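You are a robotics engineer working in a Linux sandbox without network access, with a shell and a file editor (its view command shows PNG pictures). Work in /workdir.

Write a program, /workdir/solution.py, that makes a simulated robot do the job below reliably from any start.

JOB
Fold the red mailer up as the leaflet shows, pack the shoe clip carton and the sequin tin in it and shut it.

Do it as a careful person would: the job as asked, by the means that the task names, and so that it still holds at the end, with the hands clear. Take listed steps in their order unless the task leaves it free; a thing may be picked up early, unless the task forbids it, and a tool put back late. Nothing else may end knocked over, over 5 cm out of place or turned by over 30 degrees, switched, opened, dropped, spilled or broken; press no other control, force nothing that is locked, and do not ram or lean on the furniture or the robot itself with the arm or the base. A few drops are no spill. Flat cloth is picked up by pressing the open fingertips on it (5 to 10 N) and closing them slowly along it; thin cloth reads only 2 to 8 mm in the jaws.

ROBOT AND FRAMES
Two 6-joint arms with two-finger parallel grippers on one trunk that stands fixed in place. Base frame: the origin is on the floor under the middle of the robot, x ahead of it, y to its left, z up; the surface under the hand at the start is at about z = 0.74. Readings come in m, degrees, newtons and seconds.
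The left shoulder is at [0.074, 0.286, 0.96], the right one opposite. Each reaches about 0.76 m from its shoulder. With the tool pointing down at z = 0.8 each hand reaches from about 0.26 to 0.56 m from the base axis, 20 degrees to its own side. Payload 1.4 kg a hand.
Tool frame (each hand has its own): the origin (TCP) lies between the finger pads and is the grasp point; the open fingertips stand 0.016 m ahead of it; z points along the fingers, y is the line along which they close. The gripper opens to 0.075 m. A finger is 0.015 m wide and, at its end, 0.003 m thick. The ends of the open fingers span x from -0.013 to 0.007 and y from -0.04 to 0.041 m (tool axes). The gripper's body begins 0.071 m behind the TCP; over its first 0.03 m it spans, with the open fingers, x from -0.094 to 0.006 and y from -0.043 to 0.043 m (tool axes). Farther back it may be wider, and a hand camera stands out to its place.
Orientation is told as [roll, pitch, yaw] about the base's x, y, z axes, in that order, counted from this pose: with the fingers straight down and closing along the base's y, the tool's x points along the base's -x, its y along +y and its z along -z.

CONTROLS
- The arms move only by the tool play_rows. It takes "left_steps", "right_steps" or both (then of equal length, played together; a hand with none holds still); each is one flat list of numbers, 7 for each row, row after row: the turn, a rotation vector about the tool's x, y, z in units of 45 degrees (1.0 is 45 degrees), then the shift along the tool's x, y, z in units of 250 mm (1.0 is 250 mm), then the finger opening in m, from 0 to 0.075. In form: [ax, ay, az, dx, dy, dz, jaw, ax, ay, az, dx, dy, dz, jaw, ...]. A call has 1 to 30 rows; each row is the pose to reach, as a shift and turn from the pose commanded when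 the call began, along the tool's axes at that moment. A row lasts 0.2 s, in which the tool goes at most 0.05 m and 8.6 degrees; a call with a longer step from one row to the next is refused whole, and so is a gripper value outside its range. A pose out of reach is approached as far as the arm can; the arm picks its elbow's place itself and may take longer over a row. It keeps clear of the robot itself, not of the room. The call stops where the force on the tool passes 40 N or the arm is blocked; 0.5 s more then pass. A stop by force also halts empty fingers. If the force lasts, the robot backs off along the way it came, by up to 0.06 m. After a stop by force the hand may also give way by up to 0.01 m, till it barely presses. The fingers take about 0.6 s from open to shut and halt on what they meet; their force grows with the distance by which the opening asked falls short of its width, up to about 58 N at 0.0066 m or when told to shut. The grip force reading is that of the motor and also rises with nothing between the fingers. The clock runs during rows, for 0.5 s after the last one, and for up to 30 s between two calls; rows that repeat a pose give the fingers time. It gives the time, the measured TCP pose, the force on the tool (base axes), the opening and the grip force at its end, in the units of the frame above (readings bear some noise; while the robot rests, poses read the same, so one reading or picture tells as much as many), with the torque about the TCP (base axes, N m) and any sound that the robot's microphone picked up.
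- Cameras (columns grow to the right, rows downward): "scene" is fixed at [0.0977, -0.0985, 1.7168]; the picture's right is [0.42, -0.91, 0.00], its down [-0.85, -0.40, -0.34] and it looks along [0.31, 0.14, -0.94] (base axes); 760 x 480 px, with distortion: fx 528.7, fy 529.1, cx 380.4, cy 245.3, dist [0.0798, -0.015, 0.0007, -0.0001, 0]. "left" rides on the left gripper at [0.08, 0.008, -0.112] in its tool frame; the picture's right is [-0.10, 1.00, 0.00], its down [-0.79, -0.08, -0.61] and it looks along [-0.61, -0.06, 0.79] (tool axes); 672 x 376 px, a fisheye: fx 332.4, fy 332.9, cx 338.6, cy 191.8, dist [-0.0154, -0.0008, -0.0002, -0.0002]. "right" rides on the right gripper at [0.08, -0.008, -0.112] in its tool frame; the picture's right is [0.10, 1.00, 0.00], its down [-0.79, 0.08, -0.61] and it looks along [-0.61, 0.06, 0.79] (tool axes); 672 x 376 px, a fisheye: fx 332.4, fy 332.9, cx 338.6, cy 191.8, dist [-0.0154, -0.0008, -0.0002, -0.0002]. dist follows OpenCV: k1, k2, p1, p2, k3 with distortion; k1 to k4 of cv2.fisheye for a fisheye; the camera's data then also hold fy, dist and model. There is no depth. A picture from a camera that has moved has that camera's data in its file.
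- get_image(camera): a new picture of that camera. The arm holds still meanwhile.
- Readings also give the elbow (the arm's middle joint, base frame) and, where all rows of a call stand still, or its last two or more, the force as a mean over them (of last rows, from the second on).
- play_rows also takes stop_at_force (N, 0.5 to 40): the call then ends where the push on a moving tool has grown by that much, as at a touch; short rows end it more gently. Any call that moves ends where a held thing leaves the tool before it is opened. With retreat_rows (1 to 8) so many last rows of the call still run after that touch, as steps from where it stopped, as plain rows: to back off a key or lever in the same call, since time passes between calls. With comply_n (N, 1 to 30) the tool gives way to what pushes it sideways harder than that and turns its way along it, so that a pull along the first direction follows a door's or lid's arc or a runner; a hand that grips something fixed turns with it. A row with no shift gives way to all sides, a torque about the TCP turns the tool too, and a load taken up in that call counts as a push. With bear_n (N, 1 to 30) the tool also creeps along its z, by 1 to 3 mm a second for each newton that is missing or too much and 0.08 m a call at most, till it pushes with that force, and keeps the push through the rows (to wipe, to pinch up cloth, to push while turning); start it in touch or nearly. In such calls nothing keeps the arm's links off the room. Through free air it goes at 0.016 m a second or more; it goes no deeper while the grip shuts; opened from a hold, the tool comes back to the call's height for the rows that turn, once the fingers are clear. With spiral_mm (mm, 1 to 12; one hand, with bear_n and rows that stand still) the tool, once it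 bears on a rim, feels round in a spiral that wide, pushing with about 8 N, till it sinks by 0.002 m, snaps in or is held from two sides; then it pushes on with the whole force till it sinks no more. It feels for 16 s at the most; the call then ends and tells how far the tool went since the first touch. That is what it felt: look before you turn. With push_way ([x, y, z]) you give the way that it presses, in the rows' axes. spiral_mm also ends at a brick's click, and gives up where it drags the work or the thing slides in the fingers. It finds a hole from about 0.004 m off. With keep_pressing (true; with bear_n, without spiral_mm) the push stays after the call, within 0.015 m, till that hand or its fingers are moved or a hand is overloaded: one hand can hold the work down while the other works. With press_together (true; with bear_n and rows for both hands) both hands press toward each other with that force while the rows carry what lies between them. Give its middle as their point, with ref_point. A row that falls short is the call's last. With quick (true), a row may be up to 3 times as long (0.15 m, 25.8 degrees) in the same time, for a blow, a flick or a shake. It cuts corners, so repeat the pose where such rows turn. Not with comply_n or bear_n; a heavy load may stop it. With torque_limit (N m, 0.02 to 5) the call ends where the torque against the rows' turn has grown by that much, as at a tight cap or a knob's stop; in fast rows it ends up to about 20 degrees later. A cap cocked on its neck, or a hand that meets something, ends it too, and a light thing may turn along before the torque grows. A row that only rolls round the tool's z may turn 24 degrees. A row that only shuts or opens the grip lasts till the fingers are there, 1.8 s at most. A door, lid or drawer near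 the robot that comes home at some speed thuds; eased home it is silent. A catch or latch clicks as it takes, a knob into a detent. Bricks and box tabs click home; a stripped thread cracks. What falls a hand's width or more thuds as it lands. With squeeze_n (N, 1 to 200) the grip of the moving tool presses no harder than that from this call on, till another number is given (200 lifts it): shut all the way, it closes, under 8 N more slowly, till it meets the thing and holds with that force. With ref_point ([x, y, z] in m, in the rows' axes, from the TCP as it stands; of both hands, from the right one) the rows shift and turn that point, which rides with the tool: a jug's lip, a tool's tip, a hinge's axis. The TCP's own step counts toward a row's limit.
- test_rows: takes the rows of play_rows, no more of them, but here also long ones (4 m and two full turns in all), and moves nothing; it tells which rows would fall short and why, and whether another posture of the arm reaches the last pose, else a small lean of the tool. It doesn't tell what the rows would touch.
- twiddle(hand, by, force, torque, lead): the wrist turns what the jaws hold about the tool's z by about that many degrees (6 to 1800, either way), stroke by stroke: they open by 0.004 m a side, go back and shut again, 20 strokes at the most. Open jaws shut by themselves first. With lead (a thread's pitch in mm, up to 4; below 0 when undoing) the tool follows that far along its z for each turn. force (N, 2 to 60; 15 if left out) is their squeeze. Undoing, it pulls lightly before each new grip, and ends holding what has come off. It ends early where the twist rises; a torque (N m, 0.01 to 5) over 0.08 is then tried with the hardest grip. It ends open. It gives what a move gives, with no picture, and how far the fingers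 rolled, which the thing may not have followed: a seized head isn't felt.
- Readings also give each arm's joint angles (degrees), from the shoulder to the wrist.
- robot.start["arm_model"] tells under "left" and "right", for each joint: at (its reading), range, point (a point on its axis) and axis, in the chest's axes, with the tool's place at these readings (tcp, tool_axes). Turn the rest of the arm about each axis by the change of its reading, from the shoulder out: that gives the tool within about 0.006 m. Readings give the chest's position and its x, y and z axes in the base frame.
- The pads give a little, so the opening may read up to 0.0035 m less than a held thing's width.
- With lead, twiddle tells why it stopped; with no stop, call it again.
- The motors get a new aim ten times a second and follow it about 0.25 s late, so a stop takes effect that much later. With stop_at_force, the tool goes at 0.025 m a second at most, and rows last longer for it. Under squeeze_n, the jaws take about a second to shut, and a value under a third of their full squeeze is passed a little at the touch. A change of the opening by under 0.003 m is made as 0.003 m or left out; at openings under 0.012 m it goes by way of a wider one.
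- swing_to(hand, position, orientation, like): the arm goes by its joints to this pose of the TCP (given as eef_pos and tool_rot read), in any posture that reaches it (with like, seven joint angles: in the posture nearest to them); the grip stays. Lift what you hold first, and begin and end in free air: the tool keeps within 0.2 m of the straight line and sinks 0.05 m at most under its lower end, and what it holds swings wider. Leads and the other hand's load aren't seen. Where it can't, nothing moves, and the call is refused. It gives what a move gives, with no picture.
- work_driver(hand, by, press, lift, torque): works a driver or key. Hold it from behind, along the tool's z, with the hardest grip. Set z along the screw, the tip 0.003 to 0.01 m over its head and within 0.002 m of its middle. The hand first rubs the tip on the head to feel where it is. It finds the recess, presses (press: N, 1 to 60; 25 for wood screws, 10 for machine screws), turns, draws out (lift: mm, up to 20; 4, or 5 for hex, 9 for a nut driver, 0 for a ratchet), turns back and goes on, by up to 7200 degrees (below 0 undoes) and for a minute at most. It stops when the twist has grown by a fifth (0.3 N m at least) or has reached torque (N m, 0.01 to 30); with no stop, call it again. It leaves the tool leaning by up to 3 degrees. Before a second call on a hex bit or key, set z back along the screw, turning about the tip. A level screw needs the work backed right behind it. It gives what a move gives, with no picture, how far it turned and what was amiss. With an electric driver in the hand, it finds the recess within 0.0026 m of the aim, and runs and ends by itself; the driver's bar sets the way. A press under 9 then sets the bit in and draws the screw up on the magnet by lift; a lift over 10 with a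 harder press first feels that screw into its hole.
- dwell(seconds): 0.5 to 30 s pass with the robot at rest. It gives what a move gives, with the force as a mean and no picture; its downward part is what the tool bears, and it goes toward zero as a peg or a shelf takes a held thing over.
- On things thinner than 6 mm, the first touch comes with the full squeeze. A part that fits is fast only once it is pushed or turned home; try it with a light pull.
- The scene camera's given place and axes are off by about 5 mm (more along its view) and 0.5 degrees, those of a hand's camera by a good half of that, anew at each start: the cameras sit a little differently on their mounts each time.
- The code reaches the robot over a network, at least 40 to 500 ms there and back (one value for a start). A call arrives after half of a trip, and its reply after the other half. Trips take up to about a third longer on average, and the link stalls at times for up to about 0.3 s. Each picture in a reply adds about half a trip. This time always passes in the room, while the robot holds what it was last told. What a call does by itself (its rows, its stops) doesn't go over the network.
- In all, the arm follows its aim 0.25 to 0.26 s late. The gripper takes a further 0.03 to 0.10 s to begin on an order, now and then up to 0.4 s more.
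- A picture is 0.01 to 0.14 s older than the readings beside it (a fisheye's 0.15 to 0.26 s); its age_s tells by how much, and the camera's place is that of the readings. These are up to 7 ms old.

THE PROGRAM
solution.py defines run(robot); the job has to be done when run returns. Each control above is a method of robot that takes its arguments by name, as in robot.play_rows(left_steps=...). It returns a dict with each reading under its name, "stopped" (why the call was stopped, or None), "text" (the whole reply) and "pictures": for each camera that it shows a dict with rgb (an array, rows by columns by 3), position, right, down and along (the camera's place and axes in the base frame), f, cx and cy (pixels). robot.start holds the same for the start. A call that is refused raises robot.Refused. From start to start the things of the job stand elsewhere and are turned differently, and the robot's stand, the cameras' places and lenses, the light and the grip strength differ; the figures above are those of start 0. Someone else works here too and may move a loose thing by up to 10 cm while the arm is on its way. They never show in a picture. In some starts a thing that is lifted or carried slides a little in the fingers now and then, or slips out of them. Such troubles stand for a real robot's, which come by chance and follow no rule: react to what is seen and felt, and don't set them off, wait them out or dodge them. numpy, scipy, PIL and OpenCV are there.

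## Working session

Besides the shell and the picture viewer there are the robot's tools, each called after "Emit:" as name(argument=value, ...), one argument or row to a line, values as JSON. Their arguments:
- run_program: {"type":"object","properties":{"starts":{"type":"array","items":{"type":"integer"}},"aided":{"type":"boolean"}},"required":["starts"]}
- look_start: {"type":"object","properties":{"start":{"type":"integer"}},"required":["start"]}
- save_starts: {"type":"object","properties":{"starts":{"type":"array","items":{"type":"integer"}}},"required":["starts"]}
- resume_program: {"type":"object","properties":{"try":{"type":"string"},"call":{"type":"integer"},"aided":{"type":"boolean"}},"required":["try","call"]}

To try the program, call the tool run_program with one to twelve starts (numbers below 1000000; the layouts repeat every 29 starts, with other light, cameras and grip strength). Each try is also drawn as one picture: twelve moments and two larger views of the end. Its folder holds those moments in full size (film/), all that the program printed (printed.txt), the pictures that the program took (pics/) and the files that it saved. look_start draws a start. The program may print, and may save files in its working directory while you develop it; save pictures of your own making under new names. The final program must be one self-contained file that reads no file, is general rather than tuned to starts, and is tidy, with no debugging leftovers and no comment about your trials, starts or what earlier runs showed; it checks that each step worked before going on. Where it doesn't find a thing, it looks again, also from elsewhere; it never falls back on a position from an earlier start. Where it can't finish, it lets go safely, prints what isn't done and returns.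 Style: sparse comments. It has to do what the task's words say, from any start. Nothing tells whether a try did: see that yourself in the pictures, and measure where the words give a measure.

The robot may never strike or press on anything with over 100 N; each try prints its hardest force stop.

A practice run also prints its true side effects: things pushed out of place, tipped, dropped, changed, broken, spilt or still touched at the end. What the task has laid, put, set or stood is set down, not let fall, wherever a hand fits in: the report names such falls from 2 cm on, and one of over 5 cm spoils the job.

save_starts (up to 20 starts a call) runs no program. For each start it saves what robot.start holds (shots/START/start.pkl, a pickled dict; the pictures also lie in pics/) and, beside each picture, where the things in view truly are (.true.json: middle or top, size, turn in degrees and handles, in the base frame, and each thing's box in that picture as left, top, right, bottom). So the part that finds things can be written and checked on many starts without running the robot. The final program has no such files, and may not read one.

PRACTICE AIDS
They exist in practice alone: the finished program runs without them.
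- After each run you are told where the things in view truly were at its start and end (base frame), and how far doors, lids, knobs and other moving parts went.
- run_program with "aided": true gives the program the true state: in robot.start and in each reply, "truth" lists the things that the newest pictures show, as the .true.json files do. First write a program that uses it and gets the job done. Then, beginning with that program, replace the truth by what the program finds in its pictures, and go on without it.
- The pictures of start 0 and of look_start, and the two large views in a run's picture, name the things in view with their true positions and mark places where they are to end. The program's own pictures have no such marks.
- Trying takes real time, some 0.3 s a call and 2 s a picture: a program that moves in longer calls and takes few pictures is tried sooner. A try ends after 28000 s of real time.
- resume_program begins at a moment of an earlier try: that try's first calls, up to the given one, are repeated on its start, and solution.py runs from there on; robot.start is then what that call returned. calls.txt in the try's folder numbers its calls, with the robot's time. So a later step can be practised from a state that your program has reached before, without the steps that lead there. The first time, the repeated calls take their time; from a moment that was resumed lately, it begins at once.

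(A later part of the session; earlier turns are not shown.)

```bash
cd /workdir; cat src/d_fold.py
```

```text
class Folder(Hands):
    """From the flat blank to the open box."""

    def __init__(self, robot):
        super().__init__(robot)
        self.locked = set()

    def survey(self):
        """Find the flat blank."""
        belief = self.belief
        for arm in self.arms:
            self.anchor(arm)
        for x, y, back in VANTAGES:
            self.go({arm: [self.fixed(arm, vec(x, y, 200), hand(0, back, 5), OPEN)] for arm in self.arms}, 36, hold=2)
            views = [self.shoot(arm) for arm in (None, *self.arms)]
            found = [belief.search([view], reach=100) for view in views]
            areas = [view.overlap(unfold(x[:3], x[3:])) for view, x in zip(views, found)]
            if max(areas) > 35e3:
                belief.reset(belief.PLACE, found[np.argmax(areas)][:3], [15, 15, 4])
                return
        raise Failed('the mailer is nowhere to be seen')

    def calibrate(self, *poses):
        """Learn the arms' and cameras' errors from pictures of the flat blank."""
        belief = self.belief
        x, y = np.clip(belief.place[:2], [360, -90], [440, 90])
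        for u, v, height, yaw, lean, toward in poses:
            paths = {}
            for arm in self.arms:
                w = self.fixed(arm, vec(x + u, y * arm.side + v, height), stance(yaw, lean, toward), OPEN)
                paths[arm] = [To(w.p + 10 * Z, w.R, OPEN), To(w.p, step=5)]
            self.go(paths, hold=2)
            for arm in self.arms:
                self.learn(arm)
            for view in [self.shoot(arm) for arm in self.arms]:
                belief.absorb(view)
        belief.absorb(self.shoot(None))

    def near(self, goal, by):
        return np.abs((self.belief.place - goal) * [1, 1, 3]).max() < by

    def drag(self, goal):
        """Slide the blank to another place under two fingertips."""
        def touch(arm, place):
            p = vec(place[0], place[1] * arm.side, 3) + rot(Z, place[2] * arm.side) @ (118 * Y)
            return self.fixed(arm, p, hand(-20, np.interp(p[0], [270, 380, 500], [-18, 6, 18]), 16), 0)

        def shape(arm, t):
            w, way = touch(arm, start + (goal - start) * t / length), touch(arm, goal).p - touch(arm, start).p
            return To(w.p, w.R, 0, 2.4 * way / max(np.linalg.norm(way), 10) - 6 * Z), np.eye(3), {}

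        for arm in self.arms:
            w = touch(arm, self.belief.place)
            self.travel(arm, To(w.p + 45 * Z, w.R, 0), hold=1)
        self.look(*self.arms)
        start = self.belief.place.copy()
        length = np.linalg.norm((goal - start) * [1, 1, 2])
        self.go({arm: [To(w.p + 9 * Z, w.R, step=10), To(w.p, step=4), To(load=-6 * Z)]
                 for arm in self.arms for w in [touch(arm, start)]}, hold=1)
        stops = [*np.linspace(0, length, int(length // 35) + 2), length, length]
        self.sweep({arm: partial(shape, arm) for arm in self.arms}, stops, limit=vec(2.5, 2.5, 0))
        self.go({arm: self.lift_off(arm, 40) for arm in self.arms})
        self.belief.reset(self.belief.PLACE, goal, [6, 6, 3])

    def prise_front(self, arm):
        self.prise(arm, (-51.5, 40), -X, 58.5, hand(-90), 19)
        self.expect(arm, {'front': 16})

    def lift_front(self, holder):
        """Get a finger under the front wall's edge and push the wall up."""
        pusher, R = self.other(holder), hand(-92, 23, 46)

        def shape(t):
            r, over = keyed(t, (66, 58.5, 13), (92, 44, 0))
            moment, skew = keyed(t, (14, 340, 35), (36, 300, 25), (70, 280, 8), (90, 280, -10), (108, 280, -20))
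            moment *= np.clip((t - rest) / 22, 0, 1)
            T = rot(Y, t)
            edge = vec(-51.5, 55, CARD / 2) + T @ [-r, 0, -CARD / 2]
            tip = edge + min(over, (edge[2] - 11) / -R[2, 2]) * R[:, 2]
            return To(tip + 25 * R[:, 1], R, 50, moment / r * T @ [sin(skew) / cos(skew), 0, 1]), T, {'front': t}

        self.hold(holder, 12, 15, hand(-30, -16, 38), 0, 20)
        rest = self.angle(pusher, 'front')
        w, = unloaded(shape, rest)
        self.travel(pusher, To(w.p + [0, 10, 45], R, OPEN), hold=2)
        self.look(pusher)
        self.go({pusher: [To(w.p + [-11, 0, 22], jaw=50), To(w.p + [-10, 0, 0], step=5)]})
        self.settle(pusher)
        self.sweep({pusher: shape}, beyond(rest, 25, 38, 55, 72, 86, 98), limit=1.5)
        self.go({pusher: unloaded(shape, 90, 72, 48)}, 12)
        self.expect(holder, {'front': 50})
        self.go({pusher: [behind(self.aim(pusher), 50)], holder: self.lift_off(holder)})

    def prise_wing(self, arm):
        self.prise(arm, (170, 77.2), Y, 49.3, hand(0, 34, 0), 16)
        self.expect(arm, {'left wing': 16})

    def lift_back(self, lifter):
        """Get a finger under the wing and raise the back wall by the lid."""
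        holder, rest = self.other(lifter), self.angle(lifter, 'back')

        def shape(t):
            r, v, sweep, toe, jaw, moment = keyed(
                t, (0, 114, 92, -17, -21, 75, 340), (12, 111, 78, -12, -22, 75, 340), (30, 106, 60, -2, -23, 75, 340),
                (45, 104, 58, 8, -19, 70, 320), (70, 104, 58, 20, -6, 50, 270), (90, 104, 58, 24, 4, 40, 270))
            T = rot(Y, -t)
            R = aimed(slant(T, sweep, toe), -rot(Y, -min(t, 21 + 0.7 * t))[:, 2])
            tip = np.maximum(vec(51.5, v, CARD / 2) + T @ [r, 0, -CARD / 2], [-99, 0, 3])
            moment *= np.clip((t - rest) / 12, 0, 1)
            return To(tip - jaw / 2 * R[:, 1], R, jaw, moment / r * T[:, 2]), T, {'back': t}

        def beside(t):
            w, = unloaded(shape, t)
            return To(w.p - (1.3 * t + 62) * w.R[:, 2] * [1, 1, min(t / 20, 1)], w.R, w.jaw)

        self.hold(holder, -3, 45, hand(-92, 2, 24), 0, 20)
        start = max(rest - 12, 0)
        w = beside(start)
        self.travel(lifter, To(w.p + 25 * Z, w.R, w.jaw))
        self.go({lifter: [To(w.p + 5 * Z)]}, 8)
        self.settle(lifter)
        self.go({lifter: [w, *unloaded(shape, start)]}, 8)
        self.sweep({lifter: shape}, beyond(start, 15, 35, 55, 78), limit=1.5)
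        self.wait(2)
        self.expect(holder, {'back': 38})
        self.go({lifter: unloaded(shape, 70, 55, 42, 30) + [beside(30)]}, 16)
        self.go({holder: self.lift_off(holder)})

    def bend(self, wall, arm):
        """Take a wall by its ear and bend it well over. The hand bears straight down, so nothing slides."""
        name, (ahead, end) = 'left %s ear' % wall, (1, 142) if wall == 'back' else (-1, 150)
        rest, ear = self.angle(arm, wall), self.angle(arm, name)

        def shape(t, moment=0, push=9, toe=None):
            toe = np.interp(t, [40, 55, 90, 120, 140, 150], [24, 14, 0, -8, -18, -26]) if toe is None else toe
            T = rot(Y, -ahead * t) @ rot(X, toe)
            tip = vec(51.5 * ahead, 85, CARD / 2) + T @ [28 * ahead, 26, 0]
            couple = np.cross(vec(51.5 * ahead, 70, 0) - tip, -push * Z) - ahead * moment * Y
            return To(tip, T @ rot(Y, 90 * ahead) @ hand(-90, 0, 54), load=np.r_[-push * Z, couple])

        at, rest = shape(rest, toe=ear).p, max(rest, 54) if wall == 'front' else rest
        w = shape(rest)
        self.travel(arm, behind(To(at, w.R, 40), 50))
        self.go({arm: [To(at)]}, 10, hold=1)
        self.settle(arm, within=2)
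        self.demand(1 < self.shut(arm, 50) < 6, 'the ear is not between the fingers')
        self.go({arm: [w]}, 6)
        for angles in np.linspace(rest + 8, 100, 6), np.linspace(108, end, 5):
            self.go({arm: [shape(t, np.interp(t, [rest, rest + 25, 130, 142], [0, 290, 290, 400])) for t in angles]}, 8)
        self.wait(3)
        self.go({arm: [shape(t, (t - end + 62) * 3.5) for t in np.linspace(end - 10, end - 60, 6)]}, 12)
        self.expect(arm, {wall: end - 64, name: 0, **({'left wing': 1} if wall == 'back' else {})})
        self.release(arm)

    def grip_front(self, arm):
        lean = max(90 - self.angle(arm, 'front'), 0)
        at = vec(-51.5 - 46 * sin(lean), 38, 46)
        self.travel(arm, To(at + 34 * Z, hand(-90, lean, 54), 45))
        self.go({arm: [To(at)]}, 12, hold=1)
        self.settle(arm)
        self.demand(self.shut(arm, 25) < 6, 'the front wall is not between the fingers')

    def carry(self, arm, goal):
        """Slide the mailer to another place by the wall in the hand."""
        w = self.aim(arm)
        self.belief.reset(self.belief.PLACE, goal, [4, 4, 2])
        self.go({arm: [To(w.p + Z, w.R, load=0 * Z)]}, 8, hold=1)
        self.go({arm: [To(w.p, load=-3 * Z)]}, 8, hold=1)

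    def release(self, arm, away=None):
        w = self.aim(arm)
        self.go({arm: [To(load=0 * Z), To(jaw=35), To(), To(), behind(w, 45) if away is None else To(w.p + away)]}, 15)

    def shift(self, goal, arm):
        self.grip_front(arm)
        self.carry(arm, goal)
        self.release(arm)

    def ear(self, arm, wall):
        name, ahead = 'left %s ear' % wall, 1 if wall == 'back' else -1
        upright, rest = self.angle(arm, wall), self.angle(arm, name)
        ends = min(upright + 6, 88)
        stances = {'back': [(0, 0, 0, 57), (25, -10, 26, 56), (45, -40, 40, 48), (65, -72, 38, 48), (90, -82, 30, 48)],
                   'front': [(0, -90, 11, 43), (90, -90, 6, 47), (145, -90, -8, 48)]}[wall]

        def shape(t, farther=0):
            # A push near the bottom edge turns the ear and leaves its wall standing.
            lean, height = keyed(t, (0, upright, 67), (50, ends, 70), (100, upright, 72), (146, upright - 3, 70))
            moment = np.interp(t - rest, [0, 15, 35, 80], [0, 60, 80, 80])
            return against(name, (height * ahead, 120 + farther), hand(*keyed(t, *stances)),
                           {wall: lean, name: t}, moment)

        w, T, _ = shape(rest)
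        w = To(w.p - 8 * T[:, 2], w.R, 0)
        self.travel(arm, behind(w, 35))
        self.go({arm: [w]}, 10)
        self.sweep({arm: shape}, beyond(rest, 30, 60, 90, 120, 146), limit=1)
        self.wait(2)
        back = unloaded(lambda t: shape(t, 3), 135, 120, 100, 78)
        self.expect(arm, {name: 80})
        self.go({arm: back + [To(back[-1].p + 20 * Y), behind(To(back[-1].p + 20 * Y, back[-1].R), 20)]}, 14)

    def ears(self, arm):
        holder = self.other(arm)
        self.grip_front(holder)
        self.carry(holder, BOX_PLACE)
        for wall in 'back', 'front':
            if self.angle(arm, 'left %s ear' % wall) < EAR_IN:
                self.park(arm)
                self.look(arm, doubtful=['back'])
                self.ear(arm, wall)
        self.park(arm)
        self.release(holder)

    def prise_side(self, arm):
        self.prise(arm, (-28, 147.3), Y, 64.1, hand(0, 18, 0), 18)
        self.expect(arm, {'left inner': 17})

    def steady(self, arm):
        """Hold the mailer down by its back ear. Returns the waypoints that then set the back wall upright."""
        def shape(t, ear=90):
            T = rot(Y, 90 - t)
            at = vec(51.5, 85, CARD / 2) + T @ [-28 * sin(ear), 28 * cos(ear), 37]
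            moment = np.interp(t, [rest, 88], [0, 130])
            return To(at, T @ hand(0, 55, 0), load=np.r_[-8 * Z, (8 * (51.5 - at[0]) - moment) * Y])

        rest = min(self.angle(arm, 'back'), 87)
        w = shape(rest, self.angle(arm, 'left back ear'))
        self.travel(arm, To(w.p + [-12, 0, 36], w.R, 36))
        self.go({arm: [To(w.p)]}, 12, hold=1)
        self.demand(1 < self.shut(arm, 35) < 12, 'the ear is not between the fingers')
        self.go({arm: [To(load=-4 * Z), shape(rest) if arm.width < 6 else To(load=-7 * Z)]}, 8)
        return [shape(t) for t in np.linspace(rest, 88, 4)[1:]] if arm.width < 6 else [To()]

    def flap(self, outer, top, inner, reach):
        """A point on the outside of the inner wall, the wall's axes (normal last) and the angles."""
        angles = {'left outer': outer, 'left top': top, 'left inner': inner}
        return *outside('left inner', (-18, 154.1 + reach), angles), angles

    def raise_side(self, arm):
        rest = [self.angle(arm, 'left ' + name) for name in ('outer', 'top', 'inner')]

        def shape(t):
            bend = np.interp(t, [0, 30], [0, 11])
            tip, T, angles = self.flap(rest[0] + t, rest[1] + bend, rest[2] + bend, 38)
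            R = hand(0, 0, np.interp(t, [0, 40, 80], [69, 62, 52]))
            return To(tip - 25 * R[:, 1], R, 50, np.interp(t, [0, 30], [0, 2]) * T[:, 2]), T, angles

        self.hold(self.other(arm), -6, 34, hand(-90, 10, 14), 0, 14)
        R = hand(0, 0, 69)
        self.travel(arm, To(vec(-18, 222, 25) - 25 * R[:, 1], R, 50))
        self.go({arm: [To(vec(-18, 222, 8) - 25 * R[:, 1])]}, 6)
        self.settle(arm)
        self.go({arm: [To(vec(-18, 220, 3.3) - 25 * R[:, 1]), To(vec(-18, 192, 3.8) - 25 * R[:, 1])]}, 6)
        self.sweep({arm: shape}, [0, 15, 35, 60, 80], limit=1)
        back = unloaded(shape, 65, 50, 35, 20)
        self.expect(arm, {'left outer': 35, 'left top': rest[1] + 2, 'left inner': rest[2] + 2}, 6)
        self.go({arm: back + [behind(back[-1], 35)]}, 16)
        self.go({self.other(arm): self.lift_off(self.other(arm), 30)})

    def stand_side(self, arm):
        """Where the flap is bent over already, the outer finger stands the wall up and the other passes over the flap."""
        rest = self.angle(arm, 'left outer')

        def shape(t):
            outer, out, jaw = keyed(t, (20, 20, 69, OPEN), (45, 45, 53, OPEN), (65, 65, 38, OPEN), (90, 90, 38, 68),
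                                    (115, 90, 34, 50))
            angles, R = {'left outer': outer}, hand(0, 22, out)
            tip, T = outside('left outer', (-14, 138), angles)
            return To(tip - jaw / 2 * R[:, 1], R, jaw, np.interp(t - rest, [0, 40], [0, 3.8]) * T[:, 2]), T, angles

        w, T, _ = shape(rest)
        w = To(w.p - 8 * T[:, 2], w.R, OPEN)
        self.travel(arm, behind(w, 40))
        self.go({arm: [w]}, 10)
        self.sweep({arm: shape}, beyond(rest, 65, 90, 115), limit=1)

    def roll_side(self, arm, upright):
        rest = [self.angle(arm, 'left ' + name) for name in ('outer', 'top', 'inner')]
        bent = min(rest[1] + rest[2], 60)
        start = rest[0] + bent

        def shape(t):
            outer = np.interp(t, [start, start + 50, 115 + bent], [rest[0], rest[0] + 28, 90]) if t < 180 else 90
            fold = t - outer
            tip, T, angles = self.flap(outer, fold / 2, fold / 2, 37)
            out, back = keyed(t, (60, 52, 10), (130, 50, 18), (155, 30, 22), (180, 18, 24), (210, 7, 24), (260, 0, 22))
            R = hand(0, back, out)
            tip = tip + np.interp(t, [150, 220], [3, 0]) * R[:, 1] + 6 * sin(back) * max(0, -T[2, 2]) * Z
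            jaw = np.clip((91 - tip[1]) / R[1, 1], 12, 50) if t > 180 else 50
            push = np.interp(t, [start, start + 50], [0, 2]) + np.interp(t - bent, [115, 145], [0, 2.5])
            return To(tip + jaw / 2 * R[:, 1], R, jaw, push * T[:, 2] if t < 180 else -4 * Z), T, angles

        if bent < 60:
            w, T, _ = shape(start)
            self.travel(arm, To(w.p - 22 * T[:, 2], w.R, 50))
            self.sweep({arm: shape}, [start, start + 25] + [t for t in range(105, 186, 20) if t > start + 35], limit=1.5)
        else:
            self.stand_side(arm)
        self.sweep({arm: shape}, [185, 205], limit=0)
        self.go({self.other(arm): upright}, 8, hold=1)
        self.expect(arm, {'back': 88})
        self.sweep({arm: shape}, [205, 230, 260], limit=0, sliding=True)

    def pinch_side(self, arm):
        """Squeeze the double wall together and roll the grip inward, which levers the tab down into its slot."""
        def rolled(angle):
            return vec(-17, 83 + 20 * sin(angle), 21), rot(X, angle) @ hand(0, 21)

        self.go({arm: [To(*rolled(0), 18, 0 * Z)]}, 6, sliding=True)
        for angle in 0, -5, 2, -5, 0:
            self.go({arm: [To(*rolled(angle), 8.8)]}, 6, hold=4, sliding=True, squeeze_n=200)
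            if arm.width < 11.5:
                break
        self.demand(arm.width < 11.5, 'the inner wall does not go home')
        self.go({arm: [To(*rolled(0), 0, -8 * Z)]}, 6, hold=4, sliding=True, squeeze_n=20)
        for angle in 5, 9, 13:
            self.go({arm: [To(*rolled(angle), load=vec(0, 0, -10, 600, 0, 0))]}, 6, hold=2, sliding=True)
        self.go({arm: [To(jaw=24, load=-2 * Z)]}, hold=2, sliding=True)
        self.go({arm: [To(*rolled(0), 40, 0 * Z), To(), behind(To(*rolled(0)), 55)]}, 12)
        self.expect(arm, {'left outer': 90, 'left top': 80, 'left inner': 99, 'left front ear': 90, 'left back ear': 90}, 1)

    def click_side(self, arm, force):
        """Press on the top of the double wall, so that its tab clicks home."""
        self.travel(arm, To(vec(-4, 81, 82), hand(-90, 10, 3), 0))
        self.go({arm: [To(vec(-4, 81, 70))]}, 6)
        self.settle(arm)
        self.go({arm: [To(vec(-4, 81, 62))]}, 4)
        for push in 7, 14, force:
            self.go({arm: [To(load=-push * Z)]}, hold=2)
        self.wait(1.5)
        self.go({arm: self.lift_off(arm, 30)})

    def lock_side(self, arm):
        holder = self.other(arm)
        upright = self.steady(holder)
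        self.heard = ''
        if self.angle(arm, 'left outer') < 80:
            self.roll_side(arm, upright)
            self.pinch_side(arm)
            self.park(arm)
            self.look(arm, None, doubtful=['left top'])
        else:
            self.go({holder: upright}, 8, hold=1)
        if self.angle(arm, 'left outer') > 80:
            self.click_side(arm, 20)
            if 'click' not in self.heard:
                self.click_side(arm, 24)
            self.locked.add(arm)
            self.park(arm)
        self.release(holder, vec(-12, 0, 38))
```

```bash
cd /workdir; cat src/e_pack.py
```

```text
class Packer(Folder):
    """From the open box to the shut one."""

    def __init__(self, robot):
        super().__init__(robot)
        self.carried = None

    def withdraw(self):
        """An item that is still in a hand is put back on the table first."""
        carried, self.carried = self.carried, None
        if carried:
            arm, name, lean = carried
            self.wait(1)
            p, berth = self.aim(arm).p, self.grip_at(arm, self.berth(arm), 0, 0).p
            height = 105 if p[2] > 40 or abs(p[1]) < 110 else p[2]
            if arm.width > WIDTHS[name] - 6:
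                with suppress(Failed):
                    self.go({arm: [To(vec(*p[:2], height)), To(vec(*berth[:2], height))]}, 15)
                    self.set_down(arm, name, lean)
        super().withdraw()

    def find(self, name, first=0):
        """Look for an item from one place after another."""
        for x, y, back in np.roll(VANTAGES, -first, 0):
            for arm in self.arms:
                self.travel(arm, self.fixed(arm, vec(x, y, 200), hand(0, back, 5), 0), hold=1)
            for cameras in self.arms, [None]:
                score, *spot = max(self.shoot(arm).spot(name, (430, 0), 560) for arm in cameras)
                if score > 0.33:
                    return vec(*spot)
        raise Failed('the %s is nowhere to be seen' % name)

    def grip_at(self, arm, spot, yaw, lean):
        return self.fixed(arm, vec(spot[0], spot[1] * arm.side, 4 + 5 * abs(sin(lean))), rot(Z, yaw) @ hand(0, lean), OPEN)

    def ease(self, arm, w):
        """How comfortable a waypoint is for the arm."""
        w = self.world(arm, w)
        q, miss = arm.solve(w.p, w.R, HOME)
        margin = np.degrees(np.minimum(q - arm.limits[:, 0], arm.limits[:, 1] - q)).min()
        room = self.room(arm, [arm.solve(w.p + 25 * Z, w.R, q)[0]], [w.jaw])[0]
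        return min(margin, 18) + min(np.degrees(q[2]), 70) + min(room, 15) + 8 * w.R[1, 0] * arm.side - 10 * miss

    def take(self, name, leans):
        """Grip an item and lift it a little."""
        for attempt in range(5):
            spot = self.spots.pop(name) if name in self.spots else self.find(name, attempt)
            arm = self.left if spot[1] > 0 else self.right
            yaws = (-70, -40, 0) if name == 'tin' else wrap(spot[2] * arm.side + vec(0, 180))
            yaw, lean = max(((yaw, lean) for yaw in yaws for lean in leans),
                            key=lambda way: self.ease(arm, self.grip_at(arm, spot, *way)) - abs(way[1] - leans[0]) / 4)
            w = self.grip_at(arm, spot, yaw, lean)
            self.travel(arm, To(w.p + 50 * Z, w.R, OPEN), hold=2)
            score, *seen = self.shoot(arm).spot(name, spot, 130)
            turn = 0 if name == 'tin' else wrap(2 * (seen[2] * arm.side - yaw)) / 2
            if score > 0.33:
                self.spots[name] = vec(*seen)
                if np.linalg.norm(seen[:2] - spot[:2]) < 25 and abs(turn) < 13:
                    break
        else:
            raise Failed('the %s is not where it seemed to be' % name)
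        w = self.grip_at(arm, seen, yaw + turn, lean)
        self.go({arm: [To(w.p + 24 * Z, w.R)]}, 10)
        self.settle(arm, within=2)
        self.go({arm: [w]}, 8, hold=1)
        self.settle(arm, within=2)
        del self.spots[name]
        self.demand(abs(self.shut(arm, 20 if name == 'tin' else 14) - WIDTHS[name]) < 5, 'the %s is not between the fingers' % name)
        self.carried = arm, name, lean
        self.go({arm: [To(w.p + 10 * Z, step=8), To(w.p + 22 * Z)]})
        return self.carried

    def berth(self, arm):
        """A place for an item beside the room that the folding takes."""
        poses = unfold(self.belief.place, self.belief.angles)
        edge = max((PANELS[name].outline @ R[1] * arm.side).max() + t[1] * arm.side for name, (R, t) in poses.items())
        return vec(410, max(385, edge + 62) * arm.side)

    def set_down(self, arm, name, lean):
        spot = self.berth(arm)
        w = self.grip_at(arm, spot, -40, lean)
        self.go({arm: [To(w.p + 22 * Z, w.R)]}, 20)
        self.settle(arm, within=3)
        self.go({arm: [To(w.p + Z)]}, 8, hold=1)
        self.carried = None
        self.go({arm: [To(jaw=OPEN), To(), To(), To(w.p + 20 * Z, step=10), To(w.p + 50 * Z)]}, hold=1)
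        score, *seen = self.shoot(arm).spot(name, spot, 130)
        self.demand(score > 0.33, 'the %s is not where it was set down' % name)
        self.spots[name] = vec(*seen)

    def set_aside(self, name):
        for _ in range(5):
            try:
                if name not in self.spots:
                    self.spots[name] = self.find(name)
                x, y, _ = self.spots[name]
                if abs(y) > 365 and abs(x - 410) < 40:
                    return
                self.set_down(*self.take(name, (0, 15, -15, 30, -30)))
            except Failed as failure:
                self.recover(failure)
        raise Failed('the %s cannot be set aside' % name)

    def put_in(self, arm, name, lean, floor):
        R = hand(-90, 13, lean)
        p = vec(10, 0, floor + 11 + 5 * abs(sin(lean)))
        self.go({arm: [To(vec(-5, 215, 40), R), To(vec(-10, 170, 100)), To(vec(-10, 0, 100))]}, 24)
        self.go({arm: [To(vec(2, 0, 76))]}, 10)
        self.settle(arm)
        self.demand(arm.width > 30, 'the %s has slipped' % name)
        self.go({arm: [To(p)]}, 8, hold=1)
        self.settle(arm, within=2)
        self.carried = None
        self.go({arm: [To(jaw=arm.width + 9), To(), To(), To(p + [-4, 0, 30], step=8), To(vec(-8, 0, 105))]}, 15, hold=1)

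    def inside(self, spot):
        return (np.abs(rot(Z, -self.belief.place[2])[:2, :2] @ (spot[:2] - self.belief.place[:2])) < [45, 72]).all()

    def pack(self, name, floor):
        for _ in range(4):
            try:
                arm, _, lean = self.take(name, (15, 0, 30))
                self.put_in(arm, name, lean, floor)
                score, *seen = self.shoot(arm).spot(name, self.belief.place, 100, floor)
                self.park(arm)
                if score > 0.2 and self.inside(vec(*seen)):
                    return
            except Failed as failure:
                self.recover(failure)
            self.inspect(self.left)
            self.spots[name] = self.find(name)
            if self.inside(self.spots[name]):
                del self.spots[name]
                return
        raise Failed('the %s does not get into the mailer' % name)

    def hold_front(self, arm, place):
        """Have the other hand bring the box to a place and hold it down there."""
        holder = self.other(arm)
        self.grip_front(holder)
        self.carry(holder, place)
        self.go({holder: [To(load=-10 * Z)]})
        self.look(arm)

    def wing(self, arm):
        name = 'left wing'
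        self.hold_front(arm, (417, 0, 0))
        rest, back, lid = (self.angle(arm, n) for n in (name, 'back', 'lid'))
        stances = (0, -90, 0, 62), (60, -90, 10, 62), (120, -90, 35, 58), (165, -90, 48, 41)

        def shape(t):
            moment = np.interp(t - rest, [0, 15, 35, 80], [0, 110, 160, 170])
            give = np.interp(t, [0, 30, 90, 160, 180], [0, 6, 2, -6, -8])
            return against(name, (162, 77.2 + 38), hand(*keyed(t, *stances)),
                           {'back': back, 'lid': lid + give, name: t}, moment)

        w, T, _ = shape(rest)
        w = To(w.p - 10 * T[:, 2], w.R, 0)
        self.travel(arm, behind(w, 35))
        self.go({arm: [w]}, 10)
        self.sweep({arm: shape}, beyond(rest, 30, 60, 90, 120, 145, 165, 180), limit=1.5)
        self.wait(2)
        back = unloaded(shape, 150, 130, 110, 88)
        self.expect(arm, {name: 93})
        self.go({arm: back + [To(back[-1].p + 20 * Y), behind(To(back[-1].p + 20 * Y, back[-1].R), 20)]}, 14)
        self.park(arm)
        self.release(self.other(arm))

    def tuck(self, arm):
        """Take the tuck flap by its faces and turn it about its crease while the lid gives way backward."""
        self.hold_front(arm, (440, 0, 0))
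        back, lid, rest = (self.angle(arm, name) for name in ('back', 'lid', 'tuck'))

        def shape(t):
            tuck, lean, on_tuck, on_lid = keyed(
                t, (0, rest, lid, 0, 0), (14, rest + 14, lid, 260, 0), (45, 45, -6, 270, 150), (70, 70, -16, 280, 250),
                (124, 124, -47, 280, 280), (160, 95, -22, 0, 0), (185, 72, -8, 0, 0), (200, 58, 6, -60, -150))
            angles = {'back': back, 'lid': lean, 'tuck': tuck}
            tip, T = outside('tuck', (234, 9), angles)
            push = (on_tuck + on_lid) / 100 * vec(cos(lean), 0, sin(lean))
            R = hand(-90, back + lean + tuck - 90, 38)
            return To(tip + CARD / 2 * T[:, 2], R, 0, np.r_[push, np.cross(T @ [-24, 0, 0], push) - on_tuck * Y]), T, angles

        w, = unloaded(shape, 0)
        self.travel(arm, To(w.p + 42 * Z + 20 * Y, w.R, 40))
        self.go({arm: [To(w.p)]}, 12, hold=1)
        self.settle(arm)
        self.demand(self.shut(arm, 45) < 6, 'the tuck flap is not between the fingers')
        self.sweep({arm: shape}, [0, 20, 45, 70, 97, 124])
        self.wait(2)
        self.sweep({arm: shape}, [124, 185, 200], limit=0)
        self.expect(arm, {'tuck': 60, 'lid': -1}, 5)
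        p = self.aim(arm).p
        self.go({arm: [To(jaw=30, load=0 * Z), To(), To(), To(p + [5, 25, 10]), To(p + [10, 100, 14])]}, 15)
        self.park(arm)
        self.carry(self.other(arm), CLOSING_PLACE)
        self.release(self.other(arm))

    def close(self, front):
        """One hand bends the tuck flap in from the front while the other brings the lid down from behind."""
        rear = self.other(front)
        lid, tuck = self.angle(front, 'lid'), self.angle(front, 'tuck')

        def angles(t):
            least, bent = keyed(t, (0, lid, tuck), (8, lid + 5, max(tuck + 10, 76)), (16, lid + 12, max(tuck + 15, 87)),
                                (32, 25, 99), (48, 42, 114), (64, 56, 118), (80, 67, 112))
            return {'back': 90, 'lid': max(least, lid + min(t, 8) / 2), 'tuck': bent}

        def on_tuck(t):
            reach, lean, moment = keyed(t, (0, 32, 18, 0), (8, 33, 18, 30), (16, 34, 20, 75), (32, 35, 24, 155),
                                        (48, 36, 28, 230), (64, 35, 31, 250), (80, 24, 32, 170))
            return against('tuck', (210 + reach, 0), hand(-68, lean, 30), angles(t), moment)

        def on_lid(t):
            reach, lean, moment = keyed(t, (16, 48, -30, 0), (32, 39, -25, 50), (48, 32, -20, 170), (64, 32, -16, 230),
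                                        (80, 32, -16, 250))
            return against('lid', (110.2 + reach, 0), hand(-20, lean, 45), angles(t), moment)

        behind_lid, = unloaded(on_lid, 16)
        self.travel(rear, To(behind_lid.p + [36, 10, 15], behind_lid.R, 0))
        w, T, _ = on_tuck(0)
        self.travel(front, To(w.p - 28 * T[:, 2], w.R, 0))
        self.go({front: [To(w.p - 10 * T[:, 2])], rear: [To(behind_lid.p + 22 * X)]}, 8)
        self.settle(front, rear, within=2)
        self.sweep({front: on_tuck}, [0, 0, 8, 16], limit=1.5)
        self.go({rear: [behind_lid]}, 8)
        self.sweep({front: on_tuck, rear: on_lid}, range(16, 81, 8), limit=2.5)
        self.expect(front, {'lid': 75, 'tuck': 100})
        p = self.aim(front).p
        self.go({front: [To(p + [-8, 0, 4], load=0 * Z), To(p + [-10, 8, 45], hand(-68, 24, 30)), To(vec(-32, 12, 112))]}, 8)
        self.go({front: [To(vec(-32, 12, 80), load=-2 * Z)]}, 8)
        self.go({rear: [To(load=0 * Z), To(self.aim(rear).p + [12, 5, 25])]}, 12)
        self.go({front: [To(vec(-34, 12, 63), load=-4 * Z), To(load=-7 * Z), To(load=-10 * Z)]}, 6, hold=2)
        self.wait(2)
        self.expect(front, {'lid': 91, 'tuck': 88})
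        self.go({front: self.lift_off(front, 50)})


class Job(Packer):
    def prepare(self):
        self.survey()
        self.calibrate((20, 130, 120, 0, 10, 90), (60, 120, 90, 30, 35, 110), (-20, 110, 60, -30, 45, 80),
                       (-40, 135, 70, -85, 5, 90))
        for name in WIDTHS:
            self.set_aside(name)
        self.inspect(self.left)
        self.bring(BLANK_PLACE, self.left)
        self.calibrate((40, 130, 50, -10, 25, 170), (50, 125, 80, 20, 35, 110), (-20, 115, 55, -45, 45, 80),
                       (-40, 135, 60, -85, 5, 90))
        self.park()

    def bring(self, place, arm):
        """Slide the mailer to a place, by the front wall once that stands."""
        step = partial(self.shift, place) if self.angle(arm, 'front') > 74 else lambda arm: self.drag(place)
        self.repeat(step, arm, lambda: self.near(place, 14), tries=4)

    def work(self, place, step, arm, done, doubtful, tries=3):
        """Repeat a step with the mailer at its place each time."""
        def placed(arm):
            self.bring(place, self.other(arm))
            if not done():
                step(arm)

        self.repeat(placed, arm, done, doubtful, tries)

    def raise_walls(self):
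        def until(place, step, arm, name, least, *others, tries=3):
            self.work(place, step, arm, lambda: self.angle(arm, name) > least, [name, *others], tries)

        left, right = self.arms
        until(BLANK_PLACE, self.prise_front, left, 'front', 8, tries=4)
        until(BLANK_PLACE, self.lift_front, left, 'front', 40)
        until(BLANK_PLACE, self.prise_wing, left, 'left wing', 8, tries=4)
        until(BLANK_PLACE, self.lift_back, left, 'back', 31, 'left wing')
        until(FRONT_PLACE, partial(self.bend, 'front'), right, 'front', 78, 'left front ear', 'right front ear')
        until(BACK_PLACE, partial(self.bend, 'back'), left, 'back', 66, 'left back ear', 'left wing')

    def turn_ears_in(self):
        names = 'left back ear', 'left front ear'
        for arm in self.arms:
            self.repeat(self.ears, arm, lambda: min(self.angle(arm, name) for name in names) > EAR_IN, ['back', *names])

    def fold_sides(self):
        names = 'left outer', 'left top', 'left inner'
        for arm, place in zip(self.arms, SIDE_PLACES):
            self.work(place, self.prise_side, arm, lambda: sum(self.angle(arm, name) for name in names) > 9, names[2:], 4)
            self.work(place, self.raise_side, arm, lambda: self.angle(arm, names[0]) > 22, names[::2])
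            self.work(place, self.lock_side, arm, lambda: arm in self.locked and self.angle(arm, names[0]) > 80,
                      ['left top', 'back'], 4)

    def pack_items(self):
        self.bring(BOX_PLACE, self.right)
        self.pack('carton', CARD)
        self.inspect(self.left)
        self.pack('tin', CARD + 17)
        self.inspect(self.left)

    def bend_flaps(self):
        for arm in self.arms:
            self.repeat(self.wing, arm, lambda: self.angle(arm, 'left wing') > 78, ['lid', 'left wing'])
        self.repeat(self.tuck, self.left, lambda: self.angle(self.left, 'tuck') > 42, ['lid', 'tuck'])

    def shut_lid(self):
        self.bring(CLOSING_PLACE, self.right)
        self.repeat(self.close, self.right, lambda: self.angle(self.right, 'lid') > 84, ['lid'])

    def give_up(self):
        try:
            self.withdraw()
            self.park()
        except (Failed, self.robot.Refused) as failure:
            print('The hands stay where they are: %s.' % failure)

    def stages(self):
        return [('laying the blank out', self.prepare), ('raising the front and back walls', self.raise_walls),
                ('turning the ears in', self.turn_ears_in), ('folding the side walls', self.fold_sides),
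                ('packing the carton and the tin', self.pack_items), ('bending the wings and the tuck flap', self.bend_flaps),
                ('shutting the lid', self.shut_lid)]
```

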